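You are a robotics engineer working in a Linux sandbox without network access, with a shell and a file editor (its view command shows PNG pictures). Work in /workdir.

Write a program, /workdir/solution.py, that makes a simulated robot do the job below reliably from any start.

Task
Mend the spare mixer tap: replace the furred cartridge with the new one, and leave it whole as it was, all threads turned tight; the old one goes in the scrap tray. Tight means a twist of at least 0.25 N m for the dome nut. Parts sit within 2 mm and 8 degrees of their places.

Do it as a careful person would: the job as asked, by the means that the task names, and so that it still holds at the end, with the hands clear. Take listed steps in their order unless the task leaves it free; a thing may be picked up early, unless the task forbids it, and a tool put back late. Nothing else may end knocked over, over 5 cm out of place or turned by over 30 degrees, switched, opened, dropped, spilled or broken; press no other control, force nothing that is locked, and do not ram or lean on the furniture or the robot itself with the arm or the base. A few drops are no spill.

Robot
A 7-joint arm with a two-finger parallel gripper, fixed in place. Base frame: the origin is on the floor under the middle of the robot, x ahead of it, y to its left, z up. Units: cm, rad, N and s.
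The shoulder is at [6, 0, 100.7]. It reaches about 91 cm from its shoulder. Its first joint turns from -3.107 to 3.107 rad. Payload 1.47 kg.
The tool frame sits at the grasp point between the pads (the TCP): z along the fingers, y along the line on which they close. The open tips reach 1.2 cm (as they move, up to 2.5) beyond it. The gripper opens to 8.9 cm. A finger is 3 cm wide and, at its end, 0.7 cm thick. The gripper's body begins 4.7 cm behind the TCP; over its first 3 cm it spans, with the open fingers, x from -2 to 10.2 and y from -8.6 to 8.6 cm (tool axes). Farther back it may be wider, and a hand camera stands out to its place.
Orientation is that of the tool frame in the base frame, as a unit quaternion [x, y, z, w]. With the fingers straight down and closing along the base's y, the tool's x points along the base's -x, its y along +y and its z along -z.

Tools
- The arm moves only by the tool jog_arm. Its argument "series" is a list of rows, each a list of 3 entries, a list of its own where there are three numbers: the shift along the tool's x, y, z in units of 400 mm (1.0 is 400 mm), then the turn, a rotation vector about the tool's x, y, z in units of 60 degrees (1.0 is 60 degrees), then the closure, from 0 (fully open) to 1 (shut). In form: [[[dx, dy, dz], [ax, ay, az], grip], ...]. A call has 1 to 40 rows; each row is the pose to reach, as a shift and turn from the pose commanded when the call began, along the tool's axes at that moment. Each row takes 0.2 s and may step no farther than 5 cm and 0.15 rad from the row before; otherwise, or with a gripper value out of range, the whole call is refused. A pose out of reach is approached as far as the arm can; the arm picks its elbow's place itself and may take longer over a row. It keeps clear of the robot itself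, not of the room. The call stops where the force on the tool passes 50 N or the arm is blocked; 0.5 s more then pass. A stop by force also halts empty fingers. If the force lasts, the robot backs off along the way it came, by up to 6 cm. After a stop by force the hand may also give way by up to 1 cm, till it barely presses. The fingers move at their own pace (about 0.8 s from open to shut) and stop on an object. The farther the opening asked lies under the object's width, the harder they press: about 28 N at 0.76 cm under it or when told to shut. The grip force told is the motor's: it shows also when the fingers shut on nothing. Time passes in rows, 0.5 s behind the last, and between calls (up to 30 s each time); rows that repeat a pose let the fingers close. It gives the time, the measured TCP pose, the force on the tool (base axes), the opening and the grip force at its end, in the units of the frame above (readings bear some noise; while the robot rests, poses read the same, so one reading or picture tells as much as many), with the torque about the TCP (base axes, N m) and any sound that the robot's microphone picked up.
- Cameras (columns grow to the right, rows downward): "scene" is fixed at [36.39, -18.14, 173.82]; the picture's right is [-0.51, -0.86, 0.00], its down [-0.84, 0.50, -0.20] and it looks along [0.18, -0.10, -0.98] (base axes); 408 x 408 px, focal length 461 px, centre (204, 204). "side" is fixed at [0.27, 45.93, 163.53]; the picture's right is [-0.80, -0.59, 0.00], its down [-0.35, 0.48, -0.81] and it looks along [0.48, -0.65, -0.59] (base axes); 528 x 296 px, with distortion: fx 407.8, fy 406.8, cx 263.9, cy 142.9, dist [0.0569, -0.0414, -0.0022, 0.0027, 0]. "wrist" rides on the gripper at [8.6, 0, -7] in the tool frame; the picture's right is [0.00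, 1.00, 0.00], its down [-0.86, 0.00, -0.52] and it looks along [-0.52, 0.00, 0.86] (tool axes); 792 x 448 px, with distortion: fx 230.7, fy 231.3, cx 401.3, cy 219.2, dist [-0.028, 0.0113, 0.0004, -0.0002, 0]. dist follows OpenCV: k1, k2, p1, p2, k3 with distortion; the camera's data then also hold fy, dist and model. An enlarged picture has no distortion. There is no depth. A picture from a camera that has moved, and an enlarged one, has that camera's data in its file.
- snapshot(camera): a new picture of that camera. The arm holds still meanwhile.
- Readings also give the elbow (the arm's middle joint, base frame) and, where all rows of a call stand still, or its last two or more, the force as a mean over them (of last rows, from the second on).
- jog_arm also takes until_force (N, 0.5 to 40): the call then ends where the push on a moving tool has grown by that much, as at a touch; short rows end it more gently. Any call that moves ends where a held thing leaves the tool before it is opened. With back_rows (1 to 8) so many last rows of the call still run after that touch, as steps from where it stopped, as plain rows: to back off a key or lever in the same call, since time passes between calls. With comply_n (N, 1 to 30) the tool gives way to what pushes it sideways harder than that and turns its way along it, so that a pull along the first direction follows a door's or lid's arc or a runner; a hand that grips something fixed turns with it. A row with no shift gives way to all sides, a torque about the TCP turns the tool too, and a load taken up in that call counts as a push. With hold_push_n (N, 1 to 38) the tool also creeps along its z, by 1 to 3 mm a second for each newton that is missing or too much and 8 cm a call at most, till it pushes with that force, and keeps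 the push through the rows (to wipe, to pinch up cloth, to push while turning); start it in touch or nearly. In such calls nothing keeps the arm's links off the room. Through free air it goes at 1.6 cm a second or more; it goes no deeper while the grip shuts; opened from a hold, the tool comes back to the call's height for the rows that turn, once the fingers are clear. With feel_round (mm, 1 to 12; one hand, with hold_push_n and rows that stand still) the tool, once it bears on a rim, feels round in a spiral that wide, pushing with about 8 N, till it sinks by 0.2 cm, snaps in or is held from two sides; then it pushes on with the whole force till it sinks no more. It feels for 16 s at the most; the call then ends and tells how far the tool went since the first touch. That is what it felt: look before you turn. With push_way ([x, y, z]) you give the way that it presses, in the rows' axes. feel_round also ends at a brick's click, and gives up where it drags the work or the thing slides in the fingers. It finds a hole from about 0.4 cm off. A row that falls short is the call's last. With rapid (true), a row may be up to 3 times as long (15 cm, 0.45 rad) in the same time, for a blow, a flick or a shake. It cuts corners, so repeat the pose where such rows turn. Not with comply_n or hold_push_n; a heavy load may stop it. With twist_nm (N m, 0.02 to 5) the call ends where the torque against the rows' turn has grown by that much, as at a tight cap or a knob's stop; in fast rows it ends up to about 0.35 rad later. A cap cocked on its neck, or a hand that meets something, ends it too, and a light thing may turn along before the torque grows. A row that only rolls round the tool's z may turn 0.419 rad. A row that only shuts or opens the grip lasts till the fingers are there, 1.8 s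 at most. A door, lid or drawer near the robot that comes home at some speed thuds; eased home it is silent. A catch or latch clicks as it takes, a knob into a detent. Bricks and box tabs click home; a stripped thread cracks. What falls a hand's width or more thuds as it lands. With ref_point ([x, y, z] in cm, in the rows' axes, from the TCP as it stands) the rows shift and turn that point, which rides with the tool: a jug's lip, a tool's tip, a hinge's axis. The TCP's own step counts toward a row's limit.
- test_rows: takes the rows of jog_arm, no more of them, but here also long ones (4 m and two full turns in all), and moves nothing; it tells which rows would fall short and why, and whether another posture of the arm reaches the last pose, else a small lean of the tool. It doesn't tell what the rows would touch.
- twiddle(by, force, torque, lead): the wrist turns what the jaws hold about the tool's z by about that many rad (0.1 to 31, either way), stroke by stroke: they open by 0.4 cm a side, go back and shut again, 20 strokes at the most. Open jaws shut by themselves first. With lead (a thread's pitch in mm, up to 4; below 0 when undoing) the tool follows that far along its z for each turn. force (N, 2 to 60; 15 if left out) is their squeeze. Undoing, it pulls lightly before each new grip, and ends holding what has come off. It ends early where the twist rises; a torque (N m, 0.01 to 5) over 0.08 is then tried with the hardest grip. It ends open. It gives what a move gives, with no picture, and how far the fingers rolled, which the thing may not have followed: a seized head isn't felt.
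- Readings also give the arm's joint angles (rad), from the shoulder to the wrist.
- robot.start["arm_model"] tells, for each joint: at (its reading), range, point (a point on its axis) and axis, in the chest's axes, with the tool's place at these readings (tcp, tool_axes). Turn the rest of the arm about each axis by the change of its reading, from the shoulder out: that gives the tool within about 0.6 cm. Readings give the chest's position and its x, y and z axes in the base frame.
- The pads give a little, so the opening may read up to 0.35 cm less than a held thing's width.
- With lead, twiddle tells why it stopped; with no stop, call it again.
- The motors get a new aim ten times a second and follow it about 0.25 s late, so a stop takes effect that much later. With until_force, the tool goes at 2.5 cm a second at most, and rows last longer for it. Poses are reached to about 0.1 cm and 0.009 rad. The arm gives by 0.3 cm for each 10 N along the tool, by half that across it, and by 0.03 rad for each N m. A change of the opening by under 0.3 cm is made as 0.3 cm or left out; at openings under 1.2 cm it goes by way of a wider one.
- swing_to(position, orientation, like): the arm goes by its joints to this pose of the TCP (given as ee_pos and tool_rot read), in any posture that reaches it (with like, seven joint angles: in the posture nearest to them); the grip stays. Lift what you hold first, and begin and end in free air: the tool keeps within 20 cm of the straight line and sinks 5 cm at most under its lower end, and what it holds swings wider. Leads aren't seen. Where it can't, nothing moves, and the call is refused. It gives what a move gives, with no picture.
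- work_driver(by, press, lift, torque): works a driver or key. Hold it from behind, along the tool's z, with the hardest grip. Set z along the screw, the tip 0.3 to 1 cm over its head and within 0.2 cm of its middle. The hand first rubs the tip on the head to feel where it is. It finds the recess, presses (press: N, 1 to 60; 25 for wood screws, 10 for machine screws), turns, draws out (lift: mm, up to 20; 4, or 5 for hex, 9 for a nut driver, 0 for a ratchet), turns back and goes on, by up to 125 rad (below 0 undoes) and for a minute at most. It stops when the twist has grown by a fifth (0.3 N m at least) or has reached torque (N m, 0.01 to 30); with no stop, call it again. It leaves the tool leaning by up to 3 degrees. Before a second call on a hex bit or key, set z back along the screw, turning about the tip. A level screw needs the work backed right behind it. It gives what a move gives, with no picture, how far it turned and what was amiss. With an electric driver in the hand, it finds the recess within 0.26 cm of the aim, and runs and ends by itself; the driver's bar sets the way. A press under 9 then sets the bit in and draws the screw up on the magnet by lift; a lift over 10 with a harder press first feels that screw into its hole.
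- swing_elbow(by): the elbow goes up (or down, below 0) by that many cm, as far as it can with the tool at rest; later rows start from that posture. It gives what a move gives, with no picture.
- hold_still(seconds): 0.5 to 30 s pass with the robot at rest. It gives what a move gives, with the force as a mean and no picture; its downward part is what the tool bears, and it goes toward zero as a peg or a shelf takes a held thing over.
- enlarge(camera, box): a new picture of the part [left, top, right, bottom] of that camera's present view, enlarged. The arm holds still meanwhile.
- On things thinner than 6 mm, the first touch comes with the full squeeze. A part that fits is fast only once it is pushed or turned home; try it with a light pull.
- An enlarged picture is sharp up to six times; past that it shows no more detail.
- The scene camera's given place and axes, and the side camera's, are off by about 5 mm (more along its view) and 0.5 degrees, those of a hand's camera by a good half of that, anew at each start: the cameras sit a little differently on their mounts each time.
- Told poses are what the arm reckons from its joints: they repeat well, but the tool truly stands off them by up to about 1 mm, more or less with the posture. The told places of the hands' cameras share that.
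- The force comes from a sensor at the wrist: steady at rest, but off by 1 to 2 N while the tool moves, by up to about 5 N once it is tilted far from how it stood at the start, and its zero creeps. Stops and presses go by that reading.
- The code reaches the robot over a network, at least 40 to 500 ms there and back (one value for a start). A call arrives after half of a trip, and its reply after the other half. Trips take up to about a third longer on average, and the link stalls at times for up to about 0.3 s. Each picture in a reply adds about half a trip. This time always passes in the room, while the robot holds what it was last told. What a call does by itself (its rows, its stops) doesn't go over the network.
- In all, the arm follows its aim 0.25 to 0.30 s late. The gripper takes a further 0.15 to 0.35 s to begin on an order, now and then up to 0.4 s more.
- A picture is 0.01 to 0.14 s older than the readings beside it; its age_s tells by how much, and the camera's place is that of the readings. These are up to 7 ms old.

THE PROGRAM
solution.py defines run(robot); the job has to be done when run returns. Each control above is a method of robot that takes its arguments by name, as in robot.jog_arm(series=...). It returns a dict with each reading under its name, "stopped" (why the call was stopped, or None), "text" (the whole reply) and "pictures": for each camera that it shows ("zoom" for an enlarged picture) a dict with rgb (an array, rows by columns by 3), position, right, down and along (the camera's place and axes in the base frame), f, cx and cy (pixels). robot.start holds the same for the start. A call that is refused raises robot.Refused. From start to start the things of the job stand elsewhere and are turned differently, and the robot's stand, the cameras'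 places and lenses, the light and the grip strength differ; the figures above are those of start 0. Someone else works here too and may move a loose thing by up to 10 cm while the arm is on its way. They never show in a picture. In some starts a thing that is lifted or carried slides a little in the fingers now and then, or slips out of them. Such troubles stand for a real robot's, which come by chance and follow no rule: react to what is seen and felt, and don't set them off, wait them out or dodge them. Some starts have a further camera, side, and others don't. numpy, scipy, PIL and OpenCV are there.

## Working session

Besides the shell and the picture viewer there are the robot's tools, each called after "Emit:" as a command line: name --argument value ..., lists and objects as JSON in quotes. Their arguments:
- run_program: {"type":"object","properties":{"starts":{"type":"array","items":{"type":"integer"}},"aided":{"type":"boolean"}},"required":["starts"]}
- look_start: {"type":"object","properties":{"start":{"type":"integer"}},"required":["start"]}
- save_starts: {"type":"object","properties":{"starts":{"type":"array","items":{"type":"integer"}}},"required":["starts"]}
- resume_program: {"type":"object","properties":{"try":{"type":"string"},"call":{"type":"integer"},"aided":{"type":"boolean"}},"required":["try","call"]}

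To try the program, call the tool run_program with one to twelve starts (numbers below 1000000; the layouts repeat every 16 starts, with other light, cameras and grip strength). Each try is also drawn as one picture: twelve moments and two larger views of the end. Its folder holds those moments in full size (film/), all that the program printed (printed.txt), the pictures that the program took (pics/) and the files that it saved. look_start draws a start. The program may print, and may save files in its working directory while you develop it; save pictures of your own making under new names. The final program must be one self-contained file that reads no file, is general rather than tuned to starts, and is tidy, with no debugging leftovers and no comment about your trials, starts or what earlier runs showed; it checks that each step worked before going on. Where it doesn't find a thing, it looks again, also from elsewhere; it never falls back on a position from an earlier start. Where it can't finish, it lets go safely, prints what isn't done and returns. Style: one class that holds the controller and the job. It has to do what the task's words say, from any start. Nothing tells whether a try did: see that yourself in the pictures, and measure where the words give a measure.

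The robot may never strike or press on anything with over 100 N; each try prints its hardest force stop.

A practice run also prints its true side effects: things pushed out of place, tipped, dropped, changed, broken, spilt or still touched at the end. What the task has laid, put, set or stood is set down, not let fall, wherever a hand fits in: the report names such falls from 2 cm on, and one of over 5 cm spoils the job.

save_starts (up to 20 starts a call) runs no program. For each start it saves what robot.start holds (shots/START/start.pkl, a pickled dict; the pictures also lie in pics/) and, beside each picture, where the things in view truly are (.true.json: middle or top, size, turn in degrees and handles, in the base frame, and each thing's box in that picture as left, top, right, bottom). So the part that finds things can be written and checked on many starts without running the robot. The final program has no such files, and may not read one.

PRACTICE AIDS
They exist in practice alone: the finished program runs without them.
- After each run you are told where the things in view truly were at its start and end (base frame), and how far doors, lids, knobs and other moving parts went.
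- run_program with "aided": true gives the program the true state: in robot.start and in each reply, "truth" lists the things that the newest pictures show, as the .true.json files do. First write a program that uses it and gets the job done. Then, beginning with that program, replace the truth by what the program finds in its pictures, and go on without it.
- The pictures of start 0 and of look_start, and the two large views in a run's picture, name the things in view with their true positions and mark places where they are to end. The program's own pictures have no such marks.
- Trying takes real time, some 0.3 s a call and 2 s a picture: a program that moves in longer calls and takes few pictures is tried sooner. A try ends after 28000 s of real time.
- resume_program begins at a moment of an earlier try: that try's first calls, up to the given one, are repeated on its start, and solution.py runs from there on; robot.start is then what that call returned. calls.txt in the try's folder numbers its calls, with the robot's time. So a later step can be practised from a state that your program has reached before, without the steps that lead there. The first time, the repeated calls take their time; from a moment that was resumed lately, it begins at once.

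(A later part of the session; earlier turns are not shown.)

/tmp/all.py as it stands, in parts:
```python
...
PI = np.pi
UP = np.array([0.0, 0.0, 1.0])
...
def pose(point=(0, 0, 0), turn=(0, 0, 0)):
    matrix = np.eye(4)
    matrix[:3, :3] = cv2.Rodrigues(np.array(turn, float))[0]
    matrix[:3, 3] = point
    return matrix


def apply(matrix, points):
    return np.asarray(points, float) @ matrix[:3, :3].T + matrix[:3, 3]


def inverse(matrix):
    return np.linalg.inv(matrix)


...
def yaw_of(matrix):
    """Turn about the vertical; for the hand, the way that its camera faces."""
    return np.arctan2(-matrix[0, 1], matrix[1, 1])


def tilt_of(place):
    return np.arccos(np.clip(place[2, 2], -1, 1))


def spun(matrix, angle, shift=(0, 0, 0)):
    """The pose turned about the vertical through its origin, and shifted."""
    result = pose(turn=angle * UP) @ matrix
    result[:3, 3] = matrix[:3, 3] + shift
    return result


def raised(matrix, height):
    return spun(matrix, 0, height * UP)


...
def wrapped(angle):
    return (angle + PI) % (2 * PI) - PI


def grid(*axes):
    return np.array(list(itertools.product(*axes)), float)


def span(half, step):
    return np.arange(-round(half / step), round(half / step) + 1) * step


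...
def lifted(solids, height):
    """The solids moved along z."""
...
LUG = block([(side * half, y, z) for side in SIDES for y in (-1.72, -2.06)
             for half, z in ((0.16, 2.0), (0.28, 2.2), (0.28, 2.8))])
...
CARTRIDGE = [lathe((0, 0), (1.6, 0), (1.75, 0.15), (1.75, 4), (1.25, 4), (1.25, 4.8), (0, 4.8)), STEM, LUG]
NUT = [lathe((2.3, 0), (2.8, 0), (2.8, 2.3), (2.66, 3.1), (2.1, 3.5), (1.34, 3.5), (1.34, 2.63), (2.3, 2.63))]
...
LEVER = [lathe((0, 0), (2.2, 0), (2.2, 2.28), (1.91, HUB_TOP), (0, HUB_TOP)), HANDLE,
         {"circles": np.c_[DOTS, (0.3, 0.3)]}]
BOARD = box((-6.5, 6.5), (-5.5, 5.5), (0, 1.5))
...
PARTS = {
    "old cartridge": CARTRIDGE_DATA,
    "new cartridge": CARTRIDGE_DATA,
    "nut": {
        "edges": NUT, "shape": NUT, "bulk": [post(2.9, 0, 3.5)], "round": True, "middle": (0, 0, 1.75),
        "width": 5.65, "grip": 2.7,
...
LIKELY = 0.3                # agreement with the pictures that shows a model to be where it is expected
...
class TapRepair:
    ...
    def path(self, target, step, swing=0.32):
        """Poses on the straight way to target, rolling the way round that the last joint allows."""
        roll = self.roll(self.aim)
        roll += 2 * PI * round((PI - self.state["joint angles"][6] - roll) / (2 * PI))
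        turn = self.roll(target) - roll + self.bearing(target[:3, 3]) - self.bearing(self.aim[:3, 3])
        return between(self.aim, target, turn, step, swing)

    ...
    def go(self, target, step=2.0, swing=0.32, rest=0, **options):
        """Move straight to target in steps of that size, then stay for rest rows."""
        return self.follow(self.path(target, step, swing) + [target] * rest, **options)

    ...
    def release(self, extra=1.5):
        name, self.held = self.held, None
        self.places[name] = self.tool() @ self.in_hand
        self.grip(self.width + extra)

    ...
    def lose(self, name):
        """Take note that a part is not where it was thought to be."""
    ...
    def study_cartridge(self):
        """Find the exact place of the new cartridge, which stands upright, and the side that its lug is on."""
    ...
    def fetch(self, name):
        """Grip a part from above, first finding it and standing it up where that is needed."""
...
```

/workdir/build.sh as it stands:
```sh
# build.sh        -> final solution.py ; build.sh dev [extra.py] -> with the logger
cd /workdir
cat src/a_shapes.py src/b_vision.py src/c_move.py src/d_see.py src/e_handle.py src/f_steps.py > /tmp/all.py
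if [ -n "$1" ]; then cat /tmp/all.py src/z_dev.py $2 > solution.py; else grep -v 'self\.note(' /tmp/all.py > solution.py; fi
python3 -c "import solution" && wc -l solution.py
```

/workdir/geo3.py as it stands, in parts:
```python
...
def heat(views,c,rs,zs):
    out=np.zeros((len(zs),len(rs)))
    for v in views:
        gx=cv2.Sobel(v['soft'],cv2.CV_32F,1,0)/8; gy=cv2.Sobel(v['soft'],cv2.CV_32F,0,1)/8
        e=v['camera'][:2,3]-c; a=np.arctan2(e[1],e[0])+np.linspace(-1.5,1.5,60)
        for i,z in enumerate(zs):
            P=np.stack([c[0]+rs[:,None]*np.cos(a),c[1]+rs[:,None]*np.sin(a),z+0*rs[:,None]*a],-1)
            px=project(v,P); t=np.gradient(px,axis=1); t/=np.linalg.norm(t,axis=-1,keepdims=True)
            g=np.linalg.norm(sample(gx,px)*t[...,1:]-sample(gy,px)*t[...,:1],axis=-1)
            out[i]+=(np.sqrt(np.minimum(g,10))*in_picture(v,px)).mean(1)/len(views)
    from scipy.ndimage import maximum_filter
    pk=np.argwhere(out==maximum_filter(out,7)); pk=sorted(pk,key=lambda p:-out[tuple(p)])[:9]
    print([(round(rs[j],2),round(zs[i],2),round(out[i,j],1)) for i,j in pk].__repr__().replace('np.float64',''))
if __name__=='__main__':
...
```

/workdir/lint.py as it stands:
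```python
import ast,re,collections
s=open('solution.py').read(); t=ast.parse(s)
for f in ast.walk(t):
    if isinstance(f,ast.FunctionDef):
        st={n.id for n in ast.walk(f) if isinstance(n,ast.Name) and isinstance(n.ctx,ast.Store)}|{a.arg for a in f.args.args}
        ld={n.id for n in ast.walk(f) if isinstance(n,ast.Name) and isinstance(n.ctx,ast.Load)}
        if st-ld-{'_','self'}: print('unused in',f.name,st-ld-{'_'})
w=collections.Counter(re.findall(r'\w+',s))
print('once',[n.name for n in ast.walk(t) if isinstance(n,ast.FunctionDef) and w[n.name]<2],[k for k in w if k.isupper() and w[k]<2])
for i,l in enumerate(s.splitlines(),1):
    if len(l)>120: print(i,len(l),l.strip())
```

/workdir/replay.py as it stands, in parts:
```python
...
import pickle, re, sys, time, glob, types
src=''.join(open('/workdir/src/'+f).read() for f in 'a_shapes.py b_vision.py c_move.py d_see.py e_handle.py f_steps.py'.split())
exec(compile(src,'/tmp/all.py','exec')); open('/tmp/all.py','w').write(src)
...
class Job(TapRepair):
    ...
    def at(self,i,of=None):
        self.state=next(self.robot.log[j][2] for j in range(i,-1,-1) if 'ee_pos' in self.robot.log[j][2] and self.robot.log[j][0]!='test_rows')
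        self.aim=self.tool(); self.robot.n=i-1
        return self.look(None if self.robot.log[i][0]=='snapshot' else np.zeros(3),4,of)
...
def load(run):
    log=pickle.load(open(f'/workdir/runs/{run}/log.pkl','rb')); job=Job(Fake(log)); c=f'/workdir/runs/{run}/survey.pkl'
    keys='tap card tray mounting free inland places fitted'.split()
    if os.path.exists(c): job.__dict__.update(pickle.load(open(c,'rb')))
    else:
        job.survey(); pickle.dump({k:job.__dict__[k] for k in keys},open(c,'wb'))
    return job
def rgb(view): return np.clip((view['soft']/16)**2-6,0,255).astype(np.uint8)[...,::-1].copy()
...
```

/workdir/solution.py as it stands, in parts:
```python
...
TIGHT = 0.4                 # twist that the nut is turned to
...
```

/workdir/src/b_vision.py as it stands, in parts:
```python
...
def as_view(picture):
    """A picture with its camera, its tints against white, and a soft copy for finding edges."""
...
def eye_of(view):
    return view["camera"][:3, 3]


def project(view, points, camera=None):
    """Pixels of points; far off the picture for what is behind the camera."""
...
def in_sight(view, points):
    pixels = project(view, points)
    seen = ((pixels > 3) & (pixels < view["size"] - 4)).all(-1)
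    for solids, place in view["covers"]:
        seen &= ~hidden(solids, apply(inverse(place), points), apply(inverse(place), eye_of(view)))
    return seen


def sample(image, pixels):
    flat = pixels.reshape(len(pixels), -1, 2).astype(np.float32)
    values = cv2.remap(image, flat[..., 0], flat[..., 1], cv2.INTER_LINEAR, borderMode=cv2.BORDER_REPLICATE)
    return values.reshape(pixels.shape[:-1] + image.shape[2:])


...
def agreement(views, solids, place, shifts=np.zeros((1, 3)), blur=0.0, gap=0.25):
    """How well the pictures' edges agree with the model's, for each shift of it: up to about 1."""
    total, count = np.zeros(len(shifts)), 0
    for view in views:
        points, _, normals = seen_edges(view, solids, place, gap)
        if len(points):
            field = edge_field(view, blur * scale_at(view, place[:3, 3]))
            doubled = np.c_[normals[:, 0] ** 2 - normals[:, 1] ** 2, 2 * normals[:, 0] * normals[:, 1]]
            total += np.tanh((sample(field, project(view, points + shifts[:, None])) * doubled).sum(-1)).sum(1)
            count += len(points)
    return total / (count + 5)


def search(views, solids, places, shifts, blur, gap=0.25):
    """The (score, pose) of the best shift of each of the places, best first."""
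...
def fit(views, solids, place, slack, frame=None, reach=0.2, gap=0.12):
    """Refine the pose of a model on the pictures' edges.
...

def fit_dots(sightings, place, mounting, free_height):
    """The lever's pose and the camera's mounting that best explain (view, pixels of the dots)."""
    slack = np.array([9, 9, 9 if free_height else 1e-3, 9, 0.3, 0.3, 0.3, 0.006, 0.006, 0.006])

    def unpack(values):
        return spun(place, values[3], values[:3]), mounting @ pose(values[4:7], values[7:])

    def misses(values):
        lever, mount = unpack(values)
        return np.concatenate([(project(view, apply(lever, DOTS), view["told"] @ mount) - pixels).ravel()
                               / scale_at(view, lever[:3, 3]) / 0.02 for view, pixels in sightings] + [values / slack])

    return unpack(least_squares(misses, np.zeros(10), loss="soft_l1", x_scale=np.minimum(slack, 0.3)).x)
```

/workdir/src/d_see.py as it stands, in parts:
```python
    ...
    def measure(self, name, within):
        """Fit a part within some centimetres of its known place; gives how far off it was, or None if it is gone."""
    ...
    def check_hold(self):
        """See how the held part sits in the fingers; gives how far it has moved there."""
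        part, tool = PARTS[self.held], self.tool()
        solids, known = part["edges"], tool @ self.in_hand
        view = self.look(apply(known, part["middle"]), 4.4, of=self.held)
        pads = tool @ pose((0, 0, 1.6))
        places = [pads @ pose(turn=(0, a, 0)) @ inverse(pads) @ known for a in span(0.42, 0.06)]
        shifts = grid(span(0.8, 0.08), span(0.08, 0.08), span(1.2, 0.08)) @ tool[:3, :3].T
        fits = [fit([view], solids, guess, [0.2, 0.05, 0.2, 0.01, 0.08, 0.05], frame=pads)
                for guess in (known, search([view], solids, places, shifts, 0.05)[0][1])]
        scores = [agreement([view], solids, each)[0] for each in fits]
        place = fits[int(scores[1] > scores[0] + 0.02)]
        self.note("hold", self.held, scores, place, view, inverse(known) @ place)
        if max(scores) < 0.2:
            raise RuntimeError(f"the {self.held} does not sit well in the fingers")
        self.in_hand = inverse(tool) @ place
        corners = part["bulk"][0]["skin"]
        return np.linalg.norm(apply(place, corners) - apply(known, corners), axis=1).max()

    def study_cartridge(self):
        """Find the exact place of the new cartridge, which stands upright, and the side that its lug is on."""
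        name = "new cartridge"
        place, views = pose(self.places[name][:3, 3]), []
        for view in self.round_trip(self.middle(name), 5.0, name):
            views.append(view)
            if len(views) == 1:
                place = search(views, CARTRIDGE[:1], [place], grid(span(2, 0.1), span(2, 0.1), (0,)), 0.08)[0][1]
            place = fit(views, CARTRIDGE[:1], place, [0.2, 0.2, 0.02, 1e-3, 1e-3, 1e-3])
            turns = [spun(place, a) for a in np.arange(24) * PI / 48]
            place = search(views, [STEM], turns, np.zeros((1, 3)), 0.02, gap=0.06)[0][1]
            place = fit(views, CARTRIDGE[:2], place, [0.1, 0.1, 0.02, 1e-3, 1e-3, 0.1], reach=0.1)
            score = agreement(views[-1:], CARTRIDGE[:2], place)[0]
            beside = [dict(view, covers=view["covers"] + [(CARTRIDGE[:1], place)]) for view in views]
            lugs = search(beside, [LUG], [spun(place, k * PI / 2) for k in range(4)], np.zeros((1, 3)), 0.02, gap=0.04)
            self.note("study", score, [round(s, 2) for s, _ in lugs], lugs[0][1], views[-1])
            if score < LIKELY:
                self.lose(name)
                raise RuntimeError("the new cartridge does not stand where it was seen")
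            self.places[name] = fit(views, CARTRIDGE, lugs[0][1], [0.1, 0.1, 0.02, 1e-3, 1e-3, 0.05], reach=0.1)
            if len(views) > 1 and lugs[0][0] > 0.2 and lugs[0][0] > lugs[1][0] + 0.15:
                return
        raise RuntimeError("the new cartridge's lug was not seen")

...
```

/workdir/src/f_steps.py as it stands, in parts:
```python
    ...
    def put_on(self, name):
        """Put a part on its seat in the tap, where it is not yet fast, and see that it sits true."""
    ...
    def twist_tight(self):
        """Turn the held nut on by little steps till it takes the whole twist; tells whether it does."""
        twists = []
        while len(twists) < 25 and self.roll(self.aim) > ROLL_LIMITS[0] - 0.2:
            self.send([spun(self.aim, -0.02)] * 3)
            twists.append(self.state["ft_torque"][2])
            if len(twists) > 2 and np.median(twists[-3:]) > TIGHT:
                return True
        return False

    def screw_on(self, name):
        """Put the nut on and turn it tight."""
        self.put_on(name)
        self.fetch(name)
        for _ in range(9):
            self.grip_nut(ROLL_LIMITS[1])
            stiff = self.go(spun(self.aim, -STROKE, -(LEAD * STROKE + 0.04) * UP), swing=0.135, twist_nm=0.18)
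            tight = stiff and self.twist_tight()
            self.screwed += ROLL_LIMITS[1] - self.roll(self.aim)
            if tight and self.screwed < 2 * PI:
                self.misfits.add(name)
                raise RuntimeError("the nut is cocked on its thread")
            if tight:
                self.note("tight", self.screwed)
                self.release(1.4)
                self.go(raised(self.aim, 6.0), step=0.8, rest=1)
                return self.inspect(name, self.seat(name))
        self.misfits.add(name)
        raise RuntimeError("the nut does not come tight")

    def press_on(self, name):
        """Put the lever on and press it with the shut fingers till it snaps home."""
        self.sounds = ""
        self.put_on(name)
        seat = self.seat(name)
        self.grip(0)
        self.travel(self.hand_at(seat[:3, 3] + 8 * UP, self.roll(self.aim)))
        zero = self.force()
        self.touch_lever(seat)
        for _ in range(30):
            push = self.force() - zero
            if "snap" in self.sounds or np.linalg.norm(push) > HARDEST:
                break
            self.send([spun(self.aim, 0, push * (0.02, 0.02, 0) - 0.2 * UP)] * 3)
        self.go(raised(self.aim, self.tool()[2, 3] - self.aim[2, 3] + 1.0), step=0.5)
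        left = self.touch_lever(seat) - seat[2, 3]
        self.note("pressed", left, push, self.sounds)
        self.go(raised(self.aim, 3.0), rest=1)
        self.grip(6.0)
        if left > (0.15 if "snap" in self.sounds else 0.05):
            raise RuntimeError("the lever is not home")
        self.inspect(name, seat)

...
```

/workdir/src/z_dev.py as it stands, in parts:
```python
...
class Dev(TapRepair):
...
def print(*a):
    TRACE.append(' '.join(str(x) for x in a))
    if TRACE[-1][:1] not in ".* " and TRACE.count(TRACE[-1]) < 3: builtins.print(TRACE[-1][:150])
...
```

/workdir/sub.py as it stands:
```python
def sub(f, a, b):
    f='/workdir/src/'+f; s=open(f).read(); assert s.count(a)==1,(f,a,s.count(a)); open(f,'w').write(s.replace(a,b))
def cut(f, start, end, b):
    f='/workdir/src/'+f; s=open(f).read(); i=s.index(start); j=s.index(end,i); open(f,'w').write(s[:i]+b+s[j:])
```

```bash
cd /workdir && python3 - <<'E'
from sub import *
sub('b_vision.py','''    return total / (count + 5)''','''    return total / (count + 1.25 / gap)''')
E
cat > t9.py <<'E'
from replay import *
import json
def pic(run,n,kind='zoom'):
    d=json.load(open(f'runs/{run}/pics/{n:03d}_{kind}.json')); d['rgb']=cv2.imread(f'runs/{run}/pics/{n:03d}_{kind}.png')[...,::-1]; return as_view(d)
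class S(Job):
    def note(self,*w): self.out.append(f"{w[1]:.2f} {[float(x) for x in w[2][:2]]} {round(np.degrees(yaw_of(w[3])))}")
def study(job,place,views):
    job.__class__=S; job.out=[]; job.places['new cartridge']=place; job.round_trip=lambda *a:views
    try: job.study_cartridge()
    except RuntimeError as e: job.out.append('NO')
    return ' | '.join(job.out)
vs=[pic('017_start17',n) for n in (26,29,31,33)]+[pic('017_start17',n,'wrist') for n in (5,9,12,15)]
whole=[BOARD]+lifted(NUT,PARTS["nut"]["seat"])+lifted(LEVER,PARTS["lever"]["seat"]); tap=pose((58.5,-28.5,74),-PI/2*UP)
for r in (.6,.4,.2): tap=fit(vs,whole,tap,[.1,.1,1e-2,1e-4,1e-4,.05]+[.2]*3+[.006]*3,reach=r,gap=.2)
M=inverse(vs[0]['told'])@vs[0]['camera']; print(agreement(vs,whole,tap))
views=[pic('017_start17',n) for n in (190,193,196,199,204,207)]
for v in views: v['camera']=v['told']@M
job=load('016_start4')
for sel in (views[:4],views[3::-1],views[4:]): print(study(job,pose((70.3,-31.2,74)),sel))
for d in sorted(glob.glob('runs/01[2356]_start*')):
    run=d[5:]
    if not os.path.exists(d+'/log.pkl') or run=='016_start15': continue
    ns=[(int(l.split()[1]),l) for l in open(d+'/trace.txt') if re.match(r'\* \d+ study 0.[4-9]',l)]
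    if not ns: continue
    job=load(run); job.fitted=[]; job.places={}; groups=[]
    for n,l in ns:
        if groups and n-groups[-1][-1][0]<6: groups[-1].append((n,l))
        else: groups.append([(n,l)])
    for g in groups:
        m=re.search(r'<(\[.*?\]) yaw (\S+)',g[-1][1]); job.places={}
        print(run[1:],round(float(m[2])),':',study(job,pose(eval(m[1])),[job.at(n,'new cartridge') for n,_ in g]))
E
python3 t9.py 2>&1 | sed 's/np.float64//g'
```

```text
[0.52660586]
0.58 [0.27, 0.21] -33 | 0.59 [0.21, 0.19] -33 | 0.38 [0.18, 0.07] -32 | 0.59 [0.15, 0.08] -31 | NO
0.61 [0.2, 0.06] -33 | 0.58 [0.17, 0.1] -33 | 0.56 [0.08, 0.03] 60 | 0.53 [0.12, 0.08] -31 | NO
0.61 [0.21, 0.05] -33 | 0.64 [0.18, 0.07] -33 | NO
12_start1 -30 : 0.60 [0.39, 0.06] -29 | 0.59 [0.4, 0.11] -30
12_start3 -161 : 0.61 [0.22, 0.05] -161 | 0.60 [0.23, 0.09] -161 | NO
12_start5 -107 : 0.62 [0.37, 0.02] -107 | 0.61 [0.36, 0.06] -107
12_start6 18 : 0.58 [0.27, 0.03] 17 | 0.60 [0.36, 0.17] 17
12_start7 72 : 0.56 [0.05, 0.03] 72 | 0.60 [0.36, 0.03] 72
12_start8 99 : 0.61 [0.18, 0.07] -171 | 0.57 [0.31, 0.17] 99 | 0.59 [0.39, 0.09] 99
13_start1 -30 : 0.60 [0.4, 0.08] -29 | 0.59 [0.4, 0.09] -30
13_start3 -161 : 0.60 [0.17, 0.06] -161 | 0.54 [0.17, 0.09] -161 | 0.60 [0.27, 0.0] -161
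13_start5 -108 : 0.60 [0.31, 0.03] -108 | 0.61 [0.3, 0.1] -108
13_start6 17 : 0.57 [0.27, 0.02] 17 | 0.59 [0.36, 0.21] 17
13_start7 72 : 0.58 [0.13, 0.08] 72 | 0.59 [0.35, 0.07] 72
13_start8 99 : 0.62 [0.18, 0.06] -171 | 0.55 [0.36, 0.16] 99
15_start14 -40 : 0.58 [0.47, 0.0] -39 | 0.59 [0.42, 0.01] -40
15_start14 100 : 0.56 [0.06, 0.0] -81 | 0.58 [0.24, 0.06] 100
16_start13 9 : 0.57 [0.23, 0.07] 9 | 0.60 [0.3, 0.12] 9
16_start13 5 : 0.59 [0.25, 0.08] 5 | 0.58 [0.31, 0.08] 5
16_start13 107 : 0.63 [0.06, 0.06] -163 | 0.60 [0.3, 0.08] 107
16_start4 -10 : 0.56 [0.33, 0.08] -10 | 0.58 [0.36, 0.08] -10
16_start4 -121 : 0.58 [0.37, 0.05] -121 | 0.62 [0.37, 0.1] -121
16_start4 -111 : 0.58 [0.36, 0.07] -111 | 0.61 [0.37, 0.1] -111
```

```bash
cd /workdir && python3 - <<'E'
from sub import *
sub('b_vision.py','''def fit_dots(''','''def lug_signs(views, place):
    """For each quarter turn of the new cartridge: how clearly a pale lug shows on its blue flank, up to about 1."""
    total, weights = np.zeros(4), np.full(4, 0.1)
    for view, quarter in itertools.product(views, range(4)):
        flanks = [spun(place, quarter * PI / 2 + aside) for aside in (0, -0.4, 0.4)]
        points = [apply(flank, grid(span(0.12, 0.12), (-1.75,), (2.1, 2.3, 2.5, 2.7))) for flank in flanks]
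        ray = eye_of(view) - points[0][0]
        facing = -flanks[0][:3, 1] @ ray / np.linalg.norm(ray)
        if facing > 0.08 and in_sight(view, points[0]).all():
            blues = [np.median(sample(view["blue"] - view["red"], project(view, some))) for some in points]
            total[quarter] += facing * (1 - blues[0] / max(*blues, 0.4))
            weights[quarter] += facing
    return total / weights


def fit_dots(''')
E
python3 - <<'E'
s=open('/workdir/t9.py').read()
s=s.replace('''    return ' | '.join(job.out)''','''    p=job.places.get('new cartridge')
    return str(round(np.degrees(yaw_of(p))))+' '+' '.join(str(np.round(lug_signs(views[:k+1],p),2).tolist()) for k in range(len(views)))''')
open('/workdir/t10.py','w').write(s)
E
python3 t10.py 2>&1 | sed 's/np.float64//g'
```

```text
[0.52660586]
-33 [0.59, 0.0, 0.0, 0.03] [0.68, 0.0, 0.0, 0.03] [0.68, 0.0, 0.03, 0.03] [0.68, 0.0, 0.13, 0.07]
-32 [0.0, 0.0, 0.18, 0.07] [0.0, 0.0, 0.12, 0.07] [0.49, 0.0, 0.12, 0.07] [0.68, 0.0, 0.12, 0.06]
-33 [0.0, 0.0, 0.18, 0.1] [0.0, 0.0, 0.1, 0.1]
12_start1 -30 : -30 [0.75, 0.0, 0.0, 0.34] [0.82, 0.1, 0.0, 0.34]
12_start3 -161 : -161 [0.0, 0.0, 0.0, 0.0] [0.0, 0.0, 0.11, 0.0]
12_start5 -107 : -107 [0.0, 0.0, 0.0, 0.0] [0.0, 0.0, 0.14, 0.0]
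12_start6 18 : 18 [0.52, 0.0, 0.0, 0.07] [0.86, 0.0, 0.0, 0.07]
12_start7 72 : 72 [0.0, 0.0, 0.19, 0.02] [0.76, 0.0, 0.19, 0.18]
12_start8 99 : 99 [0.0, 0.0, 0.02, 0.14] [0.49, 0.0, 0.02, 0.19] [0.77, 0.11, 0.02, 0.19]
13_start1 -30 : -30 [0.75, 0.0, 0.0, 0.36] [0.82, 0.12, 0.0, 0.36]
13_start3 -161 : -161 [0.0, 0.02, 0.0, 0.0] [0.0, 0.02, 0.15, 0.0] [0.0, 0.02, 0.15, 0.0]
13_start5 -108 : -108 [0.37, 0.0, 0.0, 0.0] [0.37, 0.11, 0.09, 0.0]
13_start6 17 : 17 [0.53, 0.0, 0.0, 0.07] [0.87, 0.0, 0.0, 0.07] [0.87, 0.01, 0.0, 0.07]
13_start7 72 : 72 [0.0, 0.0, 0.26, 0.0] [0.77, 0.0, 0.26, 0.15]
13_start8 99 : 99 [0.0, 0.0, 0.0, 0.13] [0.48, 0.0, 0.0, 0.19] [0.77, 0.13, 0.0, 0.19]
15_start14 -40 : -39 [0.76, 0.0, 0.0, 0.0] [0.76, 0.0, 0.0, 0.0]
15_start14 100 : 100 [0.0, 0.0, 0.0, 0.09] [0.6, 0.0, 0.0, 0.21]
16_start13 9 : 9 [0.58, 0.0, 0.0, 0.0] [0.79, 0.28, 0.0, 0.0] [0.79, 0.15, 0.13, 0.0]
16_start13 5 : 5 [0.61, 0.0, 0.0, 0.0] [0.77, 0.19, 0.0, 0.0]
16_start13 107 : 106 [0.0, 0.0, 0.08, 0.14] [0.57, 0.0, 0.08, 0.2]
16_start4 -10 : -10 [0.65, 0.0, 0.0, 0.05] [0.82, 0.18, 0.0, 0.05]
16_start4 -121 : -121 [0.67, 0.0, 0.0, 0.3] [0.67, 0.0, 0.03, 0.28]
16_start4 -111 : -111 [0.68, 0.19, 0.0, 0.0] [0.68, 0.18, 0.41, 0.0]
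```

```bash
cd /workdir && python3 - <<'E'
from sub import *
cut('b_vision.py','''def lug_signs(''','''def fit_dots(''','''def lug_sign(views, place):
    """How clearly the new cartridge's pale lug shows on its blue flank; below zero if the flank is seen bare."""
    flanks = [spun(place, aside) for aside in (0, -0.4, 0.4)]
    points = [apply(flank, grid(span(0.12, 0.12), (-1.75,), (2.1, 2.3, 2.5, 2.7))) for flank in flanks]
    total, weight = 0, 0.1
    for view in views:
        ray = eye_of(view) - points[0][0]
        facing = -place[:3, 1] @ ray / np.linalg.norm(ray)
        if facing > 0.08 and in_sight(view, points[0]).all():
            blues = [np.median(sample(view["blue"] - view["red"], project(view, some))) for some in points]
            total += facing * (0.65 - blues[0] / max(*blues, 0.4))
            weight += facing
    return total / weight


''')
cut('d_see.py','''            lugs = search(beside''','''        raise RuntimeError("the new cartridge's lug''','''            quarters = [spun(place, k * PI / 2) for k in range(4)]
            lugs = np.array([agreement(beside, [LUG], each, blur=0.02, gap=0.04)[0] + 0.5 * lug_sign(views, each)
                             for each in quarters])
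            best, second = np.argsort(-lugs)[:2]
            self.note("study", score, np.sort(lugs)[::-1].round(2), quarters[best], views[-1])
            if score < LIKELY:
                self.lose(name)
                raise RuntimeError("the new cartridge does not stand where it was seen")
            self.places[name] = fit(views, CARTRIDGE, quarters[best], [0.1, 0.1, 0.02, 1e-3, 1e-3, 0.05], reach=0.1)
            if len(views) > 1 and lugs[best] - lugs[second] > (0.2 if len(views) < 4 else 0.1):
                return
''')
E
python3 t9.py 2>&1 | sed 's/np.float64//g'
```

```text
[0.52660586]
0.58 [0.45, 0.21] -33 | 0.59 [0.41, 0.19] -33
0.61 [0.2, 0.05] -33 | 0.58 [0.17, 0.1] -33 | 0.56 [0.17, 0.08] -30 | 0.53 [0.32, 0.08] -31
0.61 [0.21, 0.03] -33 | 0.64 [0.18, 0.07] -33 | NO
12_start1 -30 : 0.60 [0.63, 0.12] -29 | 0.59 [0.66, 0.11] -30
12_start3 -161 : 0.61 [0.22, 0.05] -161 | 0.60 [0.23, 0.09] -161 | NO
12_start5 -107 : 0.62 [0.37, 0.02] -107 | 0.61 [0.36, 0.06] -107
12_start6 18 : 0.58 [0.43, 0.0] 17 | 0.60 [0.65, 0.17] 17
12_start7 72 : 0.56 [0.05, 0.01] 72 | 0.60 [0.61, 0.0] 72
12_start8 99 : 0.61 [0.18, 0.0] -171 | 0.57 [0.47, 0.17] 99
13_start1 -30 : 0.60 [0.64, 0.15] -29 | 0.59 [0.66, 0.15] -30
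13_start3 -161 : 0.60 [0.17, 0.06] -161 | 0.54 [0.17, 0.09] -161 | 0.60 [0.27, -0.07] -161
13_start5 -108 : 0.60 [0.41, 0.0] -108 | 0.61 [0.4, 0.1] -108
13_start6 17 : 0.57 [0.44, 0.0] 17 | 0.59 [0.65, 0.21] 17
13_start7 72 : 0.58 [0.13, 0.01] 72 | 0.59 [0.6, 0.01] 72
13_start8 99 : 0.62 [0.18, 0.0] -171 | 0.55 [0.52, 0.16] 99
15_start14 -40 : 0.58 [0.7, 0.0] -39 | 0.59 [0.66, 0.01] -40
15_start14 100 : 0.56 [0.0, 0.0] 99 | 0.58 [0.42, 0.0] 100
16_start13 9 : 0.57 [0.41, 0.06] 9 | 0.60 [0.55, 0.16] 9
16_start13 5 : 0.59 [0.44, 0.0] 5 | 0.58 [0.55, 0.0] 5
16_start13 107 : 0.63 [0.06, 0.0] -163 | 0.60 [0.48, 0.06] 107
16_start4 -10 : 0.56 [0.55, 0.0] -10 | 0.58 [0.63, 0.02] -10
16_start4 -121 : 0.58 [0.57, 0.09] -121 | 0.62 [0.58, 0.1] -121
16_start4 -111 : 0.58 [0.57, 0.05] -111 | 0.61 [0.58, 0.2] -111
```

```bash
cd /workdir && python3 - <<'E'
from sub import *
sub('f_steps.py','''            if len(twists) > 2 and np.median(twists[-3:]) > TIGHT:
                return True
''','''            if len(twists) > 2 and np.median(twists[-3:]) > TIGHT:
                print(f"The nut takes a twist of {np.median(twists[-3:]):.2f} N m.")
                return True
''')
E
sh build.sh; python3 lint.py; cp solution.py old/solution_v4.py; rm -rf old/src_v4; cp -r src old/src_v4
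```

```text
1525 solution.py
once ['__init__'] ['INTER_LINEAR', 'BORDER_REPLICATE', 'DIST_L2']
```

Emit:
run_program --starts '[22,23,24,25,26,27,28,29,30,31]'

```text
start 22: the program ran to its end; ended at 528 s after 268 calls; force stops 0; side effects: none; picture: runs/018_start22/film.png
truly, at the start (base frame, cm): new cartridge middle [55.9, -6.9, 77.4], turned 17.0 degrees; dome nut middle [58.5, -18.5, 86.1], turned -90.0 degrees; tap lever middle [58.5, -22.2, 89.9], turned -90.0 degrees; mixer scrap top [48.5, -40.5, 74.4], turned -90.0 degrees
truly, at the end (base frame, cm): new cartridge middle [58.3, -18.5, 86.4], turned -90.0 degrees; dome nut middle [58.5, -18.5, 86.1], turned 37.0 degrees; tap lever middle [58.5, -22.2, 89.9], turned -90.0 degrees; furred cartridge middle [48.6, -40.6, 77.8], turned -30.0 degrees; mixer scrap top [48.5, -40.5, 74.4], turned -90.0 degrees; leaflet middle [80.2, -33.4, 87.3], turned -82.0 degrees; scrap tray middle [48.5, -40.5, 75.2], turned -90.0 degrees
truly, parts that move: green gift box right inner wall turns from 90 (shut) to 0 (open) degrees: 0 at the start, 0 to 0 on the way, 0 at the end; green gift box right wall top turns from 90 (shut) to 0 (open) degrees: 0 at the start, 0 to 0 on the way, 0 at the end
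The nut takes a twist of 0.48 N m.
The tap is mended.

start 23: the program ran to its end; ended at 524 s after 271 calls; force stops 0; side effects: none; picture: runs/018_start23/film.png
truly, at the start (base frame, cm): new cartridge middle [63.6, -6.4, 77.4], turned 72.0 degrees; dome nut middle [63.5, -18.5, 86.1], turned -90.0 degrees; tap lever middle [63.5, -22.2, 89.9], turned -90.0 degrees; mixer scrap top [53.5, -40.5, 74.4], turned -90.0 degrees
truly, at the end (base frame, cm): new cartridge middle [63.3, -18.5, 86.4], turned -90.0 degrees; dome nut middle [63.5, -18.5, 86.1], turned 19.0 degrees; tap lever middle [63.5, -22.2, 89.9], turned -90.0 degrees; furred cartridge middle [53.5, -40.6, 77.8], turned -30.0 degrees; mixer scrap top [53.5, -40.5, 74.4], turned -90.0 degrees; leaflet middle [81.1, -33.6, 87.3], turned -94.0 degrees; scrap tray middle [53.5, -40.5, 75.2], turned -90.0 degrees
The nut takes a twist of 0.54 N m.
The tap is mended.

start 24: the program ran to its end; ended at 509 s after 255 calls; force stops 0; side effects: none; picture: runs/018_start24/film.png
truly, at the start (base frame, cm): new cartridge middle [60.7, -9.4, 77.4], turned 98.0 degrees; dome nut middle [63.5, -23.5, 86.1], turned -90.0 degrees; tap lever middle [63.5, -27.2, 89.9], turned -90.0 degrees; mixer scrap top [53.5, -45.5, 74.4], turned -90.0 degrees
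truly, at the end (base frame, cm): new cartridge middle [63.3, -23.5, 86.4], turned -90.0 degrees; dome nut middle [63.5, -23.5, 86.1], turned 23.0 degrees; tap lever middle [63.5, -27.2, 89.9], turned -90.0 degrees; furred cartridge middle [53.3, -45.8, 77.8], turned -30.0 degrees; mixer scrap top [53.5, -45.5, 74.4], turned -90.0 degrees; leaflet middle [81.3, -37.5, 87.3], turned -96.0 degrees; scrap tray middle [53.5, -45.5, 75.2], turned -90.0 degrees
The nut takes a twist of 0.59 N m.
The tap is mended.

start 25: the program ran to its end; ended at 643 s after 323 calls; force stops 0; side effects: none; picture: runs/018_start25/film.png
truly, at the start (base frame, cm): new cartridge middle [52.6, -6.0, 77.4], turned 112.0 degrees; dome nut middle [63.5, -13.5, 86.1], turned -90.0 degrees; tap lever middle [63.5, -17.2, 89.9], turned -90.0 degrees; mixer scrap top [53.5, -35.5, 74.4], turned -90.0 degrees
truly, at the end (base frame, cm): new cartridge middle [63.4, -13.5, 86.4], turned -90.0 degrees; dome nut middle [63.5, -13.5, 86.1], turned 42.0 degrees; tap lever middle [63.5, -17.2, 89.9], turned -90.0 degrees; furred cartridge middle [53.5, -35.7, 77.8], turned -30.0 degrees; mixer scrap top [53.5, -35.5, 74.4], turned -90.0 degrees; scrap tray middle [53.5, -35.5, 75.2], turned -90.0 degrees; leaflet middle [94.9, -7.6, 87.3], turned -100.0 degrees
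truly, parts that move: green gift box right inner wall turns from 90 (shut) to 0 (open) degrees: 0 at the start, 0 to 0 on the way, 0 at the end
Trouble: the nut slipped out of the fingers.
The nut takes a twist of 0.50 N m.
The tap is mended.

start 26: the program ran to its end; ended at 535 s after 266 calls; force stops 0; side effects: none; picture: runs/018_start26/film.png
truly, at the start (base frame, cm): new cartridge middle [60.3, -2.9, 77.4], turned 57.0 degrees; dome nut middle [58.5, -18.5, 86.1], turned -90.0 degrees; tap lever middle [58.5, -22.2, 89.9], turned -90.0 degrees; mixer scrap top [48.5, -40.5, 74.4], turned -90.0 degrees
truly, at the end (base frame, cm): new cartridge middle [58.3, -18.5, 86.4], turned -90.0 degrees; dome nut middle [58.5, -18.5, 86.1], turned 38.0 degrees; tap lever middle [58.5, -22.2, 89.9], turned -90.0 degrees; furred cartridge middle [48.4, -40.6, 77.8], turned -30.0 degrees; mixer scrap top [48.5, -40.5, 74.4], turned -90.0 degrees; leaflet middle [85.3, -12.2, 87.3], turned -105.0 degrees; scrap tray middle [48.5, -40.5, 75.2], turned -90.0 degrees
The nut takes a twist of 0.52 N m.
The tap is mended.

start 27: the program ran to its end; ended at 581 s after 310 calls; force stops 0; side effects: none; picture: runs/018_start27/film.png
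truly, at the start (base frame, cm): new cartridge middle [49.2, -6.0, 77.4], turned -55.0 degrees; dome nut middle [58.5, -13.5, 86.1], turned -90.0 degrees; tap lever middle [58.5, -17.2, 89.9], turned -90.0 degrees; mixer scrap top [48.5, -35.5, 74.4], turned -90.0 degrees
truly, at the end (base frame, cm): new cartridge middle [58.3, -13.5, 86.4], turned -87.0 degrees; dome nut middle [58.5, -13.5, 86.1], turned 26.0 degrees; tap lever middle [58.5, -17.2, 89.9], turned -90.0 degrees; furred cartridge middle [48.6, -35.4, 77.8], turned 91.0 degrees; mixer scrap top [48.5, -35.5, 74.4], turned -90.0 degrees; leaflet middle [85.0, -6.8, 87.3], turned -96.0 degrees; scrap tray middle [48.5, -35.5, 75.2], turned -90.0 degrees
truly, parts that move: green gift box right inner wall turns from 90 (shut) to 0 (open) degrees: 0 at the start, 0 to 0 on the way, 0 at the end
Trouble: the old cartridge slipped out of the fingers.
The nut takes a twist of 0.58 N m.
The tap is mended.

start 28: the program ran to its end; ended at 719 s after 316 calls; force stops 0; side effects: none; picture: runs/018_start28/film.png
truly, at the start (base frame, cm): new cartridge middle [60.9, -10.7, 77.4], turned 61.0 degrees; dome nut middle [68.5, -23.5, 86.1], turned -90.0 degrees; tap lever middle [68.5, -27.2, 89.9], turned -90.0 degrees; mixer scrap top [58.5, -45.5, 74.4], turned -90.0 degrees
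truly, at the end (base frame, cm): new cartridge middle [68.3, -23.5, 86.4], turned -90.0 degrees; dome nut middle [68.5, -23.5, 86.1], turned 39.0 degrees; tap lever middle [68.5, -27.2, 89.9], turned -90.0 degrees; furred cartridge middle [58.5, -45.5, 77.8], turned -30.0 degrees; mixer scrap top [58.5, -45.5, 74.4], turned -90.0 degrees; scrap tray middle [58.5, -45.5, 75.2], turned -90.0 degrees; leaflet middle [98.5, -37.8, 87.3], turned -111.0 degrees
truly, parts that move: green gift box right inner wall turns from 90 (shut) to 0 (open) degrees: 0 at the start, 0 to 0 on the way, 0 at the end
Trouble: the new cartridge slipped out of the fingers.
The nut takes a twist of 0.56 N m.
The tap is mended.

start 29: the program ran to its end; ended at 540 s after 254 calls; force stops 0; side effects: none; picture: runs/018_start29/film.png
truly, at the start (base frame, cm): new cartridge middle [64.9, -1.4, 77.4], turned 9.0 degrees; dome nut middle [63.5, -13.5, 86.1], turned -90.0 degrees; tap lever middle [63.5, -17.2, 89.9], turned -90.0 degrees; mixer scrap top [53.5, -35.5, 74.4], turned -90.0 degrees
truly, at the end (base frame, cm): new cartridge middle [63.3, -13.5, 86.4], turned -90.0 degrees; dome nut middle [63.5, -13.5, 86.1], turned 36.0 degrees; tap lever middle [63.5, -17.2, 89.9], turned -90.0 degrees; furred cartridge middle [53.5, -35.6, 77.8], turned -29.0 degrees; mixer scrap top [53.5, -35.5, 74.4], turned -90.0 degrees; leaflet middle [89.8, -3.8, 87.3], turned -76.0 degrees; scrap tray middle [53.5, -35.5, 75.2], turned -90.0 degrees
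The nut takes a twist of 0.44 N m.
The tap is mended.

start 30: the program ran to its end; ended at 517 s after 259 calls; force stops 0; side effects: none; picture: runs/018_start30/film.png
truly, at the start (base frame, cm): new cartridge middle [60.5, 3.9, 77.4], turned -39.0 degrees; dome nut middle [63.5, -13.5, 86.1], turned -90.0 degrees; tap lever middle [63.5, -17.2, 89.9], turned -90.0 degrees; mixer scrap top [53.5, -35.5, 74.4], turned -90.0 degrees
truly, at the end (base frame, cm): new cartridge middle [63.4, -13.5, 86.4], turned -90.0 degrees; dome nut middle [63.5, -13.5, 86.1], turned 42.0 degrees; tap lever middle [63.3, -17.2, 89.9], turned -93.0 degrees; furred cartridge middle [53.5, -35.5, 77.8], turned -30.0 degrees; mixer scrap top [53.5, -35.5, 74.4], turned -90.0 degrees; leaflet middle [91.5, -24.3, 87.3], turned -85.0 degrees; scrap tray middle [53.5, -35.5, 75.2], turned -90.0 degrees
truly, parts that move: green gift box right inner wall turns from 90 (shut) to 0 (open) degrees: 0 at the start, 0 to 0 on the way, 0 at the end; green gift box right wall top turns from 90 (shut) to 0 (open) degrees: 0 at the start, 0 to 0 on the way, 0 at the end
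The nut takes a twist of 0.47 N m.
The tap is mended.

start 31: the program ran to its end; ended at 531 s after 268 calls; force stops 0; side effects: none; picture: runs/018_start31/film.png
truly, at the start (base frame, cm): new cartridge middle [77.4, -5.7, 77.4], turned 161.0 degrees; dome nut middle [68.5, -13.5, 86.1], turned -90.0 degrees; tap lever middle [68.5, -17.2, 89.9], turned -90.0 degrees; mixer scrap top [58.5, -35.5, 74.4], turned -90.0 degrees; scrap tray middle [58.5, -35.5, 75.2], turned -90.0 degrees
truly, at the end (base frame, cm): new cartridge middle [68.3, -13.5, 86.4], turned -91.0 degrees; dome nut middle [68.5, -13.5, 86.1], turned 45.0 degrees; tap lever middle [68.5, -17.2, 89.9], turned -89.0 degrees; furred cartridge middle [58.3, -35.7, 77.8], turned -31.0 degrees; mixer scrap top [58.5, -35.5, 74.4], turned -90.0 degrees; scrap tray middle [58.5, -35.5, 75.2], turned -90.0 degrees; leaflet middle [100.2, -19.3, 87.3], turned -102.0 degrees
truly, parts that move: green gift box right inner wall turns from 90 (shut) to 0 (open) degrees: 0 at the start, 0 to 0 on the way, 0 at the end
The nut takes a twist of 0.41 N m.
The tap is mended.
```

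```bash
cd /workdir && cat > t11.py <<'E'
from replay import *
import json
def pic(run,n,kind='zoom'):
    d=json.load(open(f'runs/{run}/pics/{n:03d}_{kind}.json')); d['rgb']=cv2.imread(f'runs/{run}/pics/{n:03d}_{kind}.png')[...,::-1]; return as_view(d)
run=sys.argv[1]; xy=eval(sys.argv[2])
Z=sorted(int(f[-12:-9]) for f in glob.glob(f'runs/{run}/pics/*_zoom.png')); W=sorted(int(f[-13:-10]) for f in glob.glob(f'runs/{run}/pics/*_wrist.png'))
vs=[pic(run,n) for n in Z[4:8]]+[pic(run,n,'wrist') for n in W[2:6]]
whole=[BOARD]+lifted(NUT,PARTS["nut"]["seat"])+lifted(LEVER,PARTS["lever"]["seat"]); tap=pose((*xy,74),-PI/2*UP)
for r in (.6,.4,.2): tap=fit(vs,whole,tap,[.1,.1,1e-2,1e-4,1e-4,.05]+[.2]*3+[.006]*3,reach=r,gap=.2)
M=inverse(vs[0]['told'])@vs[0]['camera']; print(agreement(vs,whole,tap), np.degrees(yaw_of(tap)))
ims=[]
for n in Z[-4:]:
    v=pic(run,n); v['camera']=v['told']@M
    if n!=Z[-4]:
        p=search([v],LEVER,[spun(raised(tap,14.1+h),a) for a in span(.08,.02) for h in (0,.15,2.9)],grid(span(.3,.1),span(.3,.1),span(.2,.1)),.03)[0][1]
        p=fit([v],LEVER,p,[.1,.1,.1,.01,.01,.05]); print(n,agreement([v],LEVER,p).round(2),np.round((inverse(tap)@p)[:3,3],2),round(np.degrees(yaw_of(p)),1),round(np.degrees(tilt_of(p)),1))
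    ims.append(cv2.resize(rgb(v),(480,272)))
cv2.imwrite('pics/lev.png',np.vstack([np.hstack(ims[:2]),np.hstack(ims[2:])]))
E
python3 t11.py 018_start31 68.5,-13.5;python3 t11.py 018_start30 63.5,-13.5; tail -32 runs/018_start30/calls.txt | tr '\n' ';'
```

```text
[0.50914051] -90.35339417124722
279 [0.56] [-0.06  0.   17.2 ] -91.0 0.1
288 [0.59] [-1.000e-02  2.000e-02  1.418e+01] -89.6 0.2
309 [0.6] [-1.000e-02  3.000e-02  1.406e+01] -89.6 0.2
[0.53223683] -89.90420763277677
268 [0.62] [ 0.02  0.04 17.14] -93.7 0.2
273 [0.6] [ 0.    0.03 14.23] -93.4 0.1
299 [0.62] [-0.04  0.02 14.07] -93.8 0.2
228 471.9 s jog_arm;229 474.5 s jog_arm;230 476.0 s jog_arm;231 478.0 s jog_arm;232 478.1 s enlarge;233 480.2 s jog_arm;234 480.3 s test_rows;235 481.6 s jog_arm;236 482.8 s jog_arm;237 486.3 s jog_arm;238 487.6 s jog_arm;239 488.8 s jog_arm;240 490.0 s jog_arm;241 491.3 s jog_arm;242 492.5 s jog_arm;243 493.8 s jog_arm;244 495.1 s jog_arm;245 496.4 s jog_arm;246 497.8 s jog_arm;247 499.0 s jog_arm;248 500.2 s jog_arm;249 501.5 s jog_arm;250 502.7 s jog_arm;251 504.1 s jog_arm;252 506.3 s jog_arm;253 507.4 s jog_arm;254 511.4 s jog_arm;255 512.6 s jog_arm;256 514.5 s jog_arm;257 514.6 s enlarge;258 516.4 s jog_arm;259 517.2 s jog_arm;
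```

View /workdir/pics/lev.png

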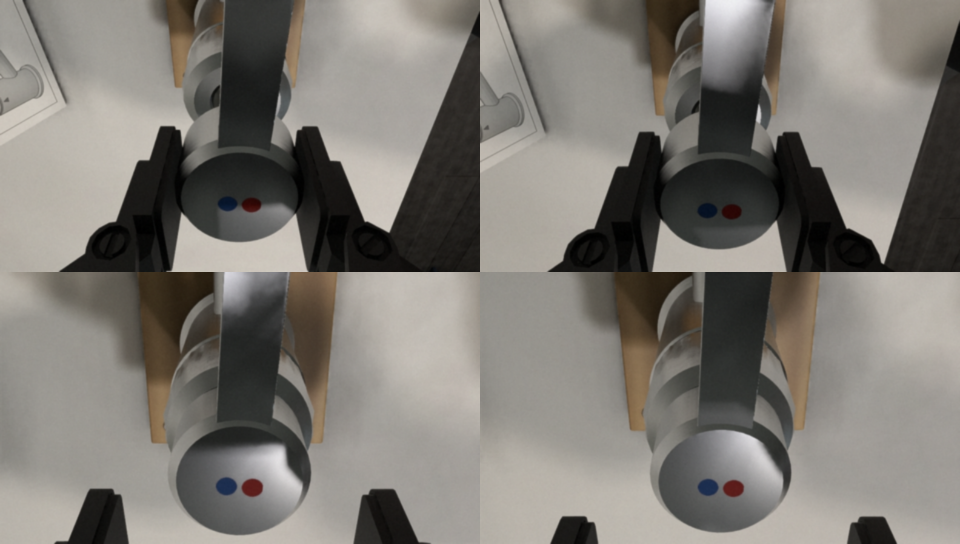

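```bash
cd /workdir && python3 - <<'E'
from sub import *
cut('d_see.py','''        fits = [fit([view], solids, guess, [0.2, 0.05''','''        scores = [agreement([view], solids, each)''','''        slid = search([view], solids, places, shifts, 0.05)[0][1]
        places = [slid @ pose(turn=a * UP) for a in span(0 if part["round"] else 0.24, 0.02)]
        slid = search([view], solids, places, grid(span(0.16, 0.08), span(0.16, 0.08), (0,)), 0.03)[0][1]
        fits = [fit([view], solids, guess, [0.2, 0.05, 0.2, 0.01, 0.08, 0.05], frame=pads) for guess in (known, slid)]
''')
sub('f_steps.py','''    def press_on(self, name):''','''    def straighten(self, name):
        """Turn the lever, within its play on the stem, into line with the spout."""
        self.measure(name, 0.3)
        turn = wrapped(yaw_of(self.tap) - yaw_of(self.places[name]))
        if abs(turn) > 0.025:
            self.fetch(name)
            self.go(spun(self.aim, turn), swing=0.01, rest=2, twist_nm=0.1)
            self.release(1.4)
            self.go(raised(self.aim, 4.5), step=0.8, rest=1)

    def press_on(self, name):''')
sub('f_steps.py','''        self.put_on(name)
        seat = self.seat(name)
''','''        self.put_on(name)
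        self.straighten(name)
        seat = self.seat(name)
''')
E
cat > askew.py <<'E'

_offer = Dev.offer
def _askew(self, place):
    if self.held == 'lever' and self.tap[0, 3] > 65: place = spun(place, 0.06)
    return _offer(self, place)
Dev.offer = _askew
E
sh build.sh dev askew.py
```

```text
1629 solution.py
```

Emit:
run_program --starts '[30,31]' --aided true

```text
start 30: the program ran to its end; ended at 627 s after 321 calls; force stops 0; side effects: none; picture: runs/019_start30/film.png
truly, at the start (base frame, cm): new cartridge middle [60.5, 3.9, 77.4], turned -39.0 degrees; dome nut middle [63.5, -13.5, 86.1], turned -90.0 degrees; tap lever middle [63.5, -17.2, 89.9], turned -90.0 degrees; mixer scrap top [53.5, -35.5, 74.4], turned -90.0 degrees
truly, at the end (base frame, cm): new cartridge middle [63.3, -13.5, 86.4], turned -91.0 degrees; dome nut middle [63.5, -13.5, 86.1], turned 44.0 degrees; tap lever middle [63.5, -17.2, 89.9], turned -90.0 degrees; furred cartridge middle [53.6, -35.7, 77.8], turned -11.0 degrees; mixer scrap top [53.5, -35.5, 74.4], turned -90.0 degrees; leaflet middle [91.5, -24.3, 87.3], turned -85.0 degrees; scrap tray middle [53.5, -35.5, 75.2], turned -90.0 degrees
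truly, parts that move: green gift box right inner wall turns from 90 (shut) to 0 (open) degrees: 0 at the start, 0 to 0 on the way, 0 at the end; green gift box right wall top turns from 90 (shut) to 0 (open) degrees: 0 at the start, 0 to 0 on the way, 0 at the end
Trouble: the old cartridge slipped in the fingers.
The nut takes a twist of 0.43 N m.
The tap is mended.
cpu 60

start 31: the program ran to its end; ended at 1767 s after 802 calls; force stops 0; side effects: none; picture: runs/019_start31/film.png
truly, at the start (base frame, cm): new cartridge middle [77.4, -5.7, 77.4], turned 161.0 degrees; dome nut middle [68.5, -13.5, 86.1], turned -90.0 degrees; tap lever middle [68.5, -17.2, 89.9], turned -90.0 degrees; mixer scrap top [58.5, -35.5, 74.4], turned -90.0 degrees; scrap tray middle [58.5, -35.5, 75.2], turned -90.0 degrees
truly, at the end (base frame, cm): new cartridge middle [68.3, -13.5, 86.4], turned -93.0 degrees; dome nut middle [68.5, -13.5, 86.1], turned 42.0 degrees; tap lever middle [70.4, -1.4, 75.8], turned 3.0 degrees; furred cartridge middle [58.5, -35.6, 77.8], turned -30.0 degrees; mixer scrap top [58.5, -35.5, 74.4], turned -90.0 degrees; leaflet middle [100.2, -19.3, 87.3], turned -102.0 degrees; scrap tray middle [58.5, -35.5, 75.2], turned -90.0 degrees; candle tin middle [69.5, 34.5, 75.1], turned -90.0 degrees
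truly, parts that move: green gift box right inner wall turns from 90 (shut) to 0 (open) degrees: 0 at the start, 0 to 0 on the way, 0 at the end
The nut takes a twist of 0.47 N m.
Trouble: the lever does not go on its seat.
Trouble: the lever does not go on its seat.
Not done: pressing the lever home.
cpu 477
```

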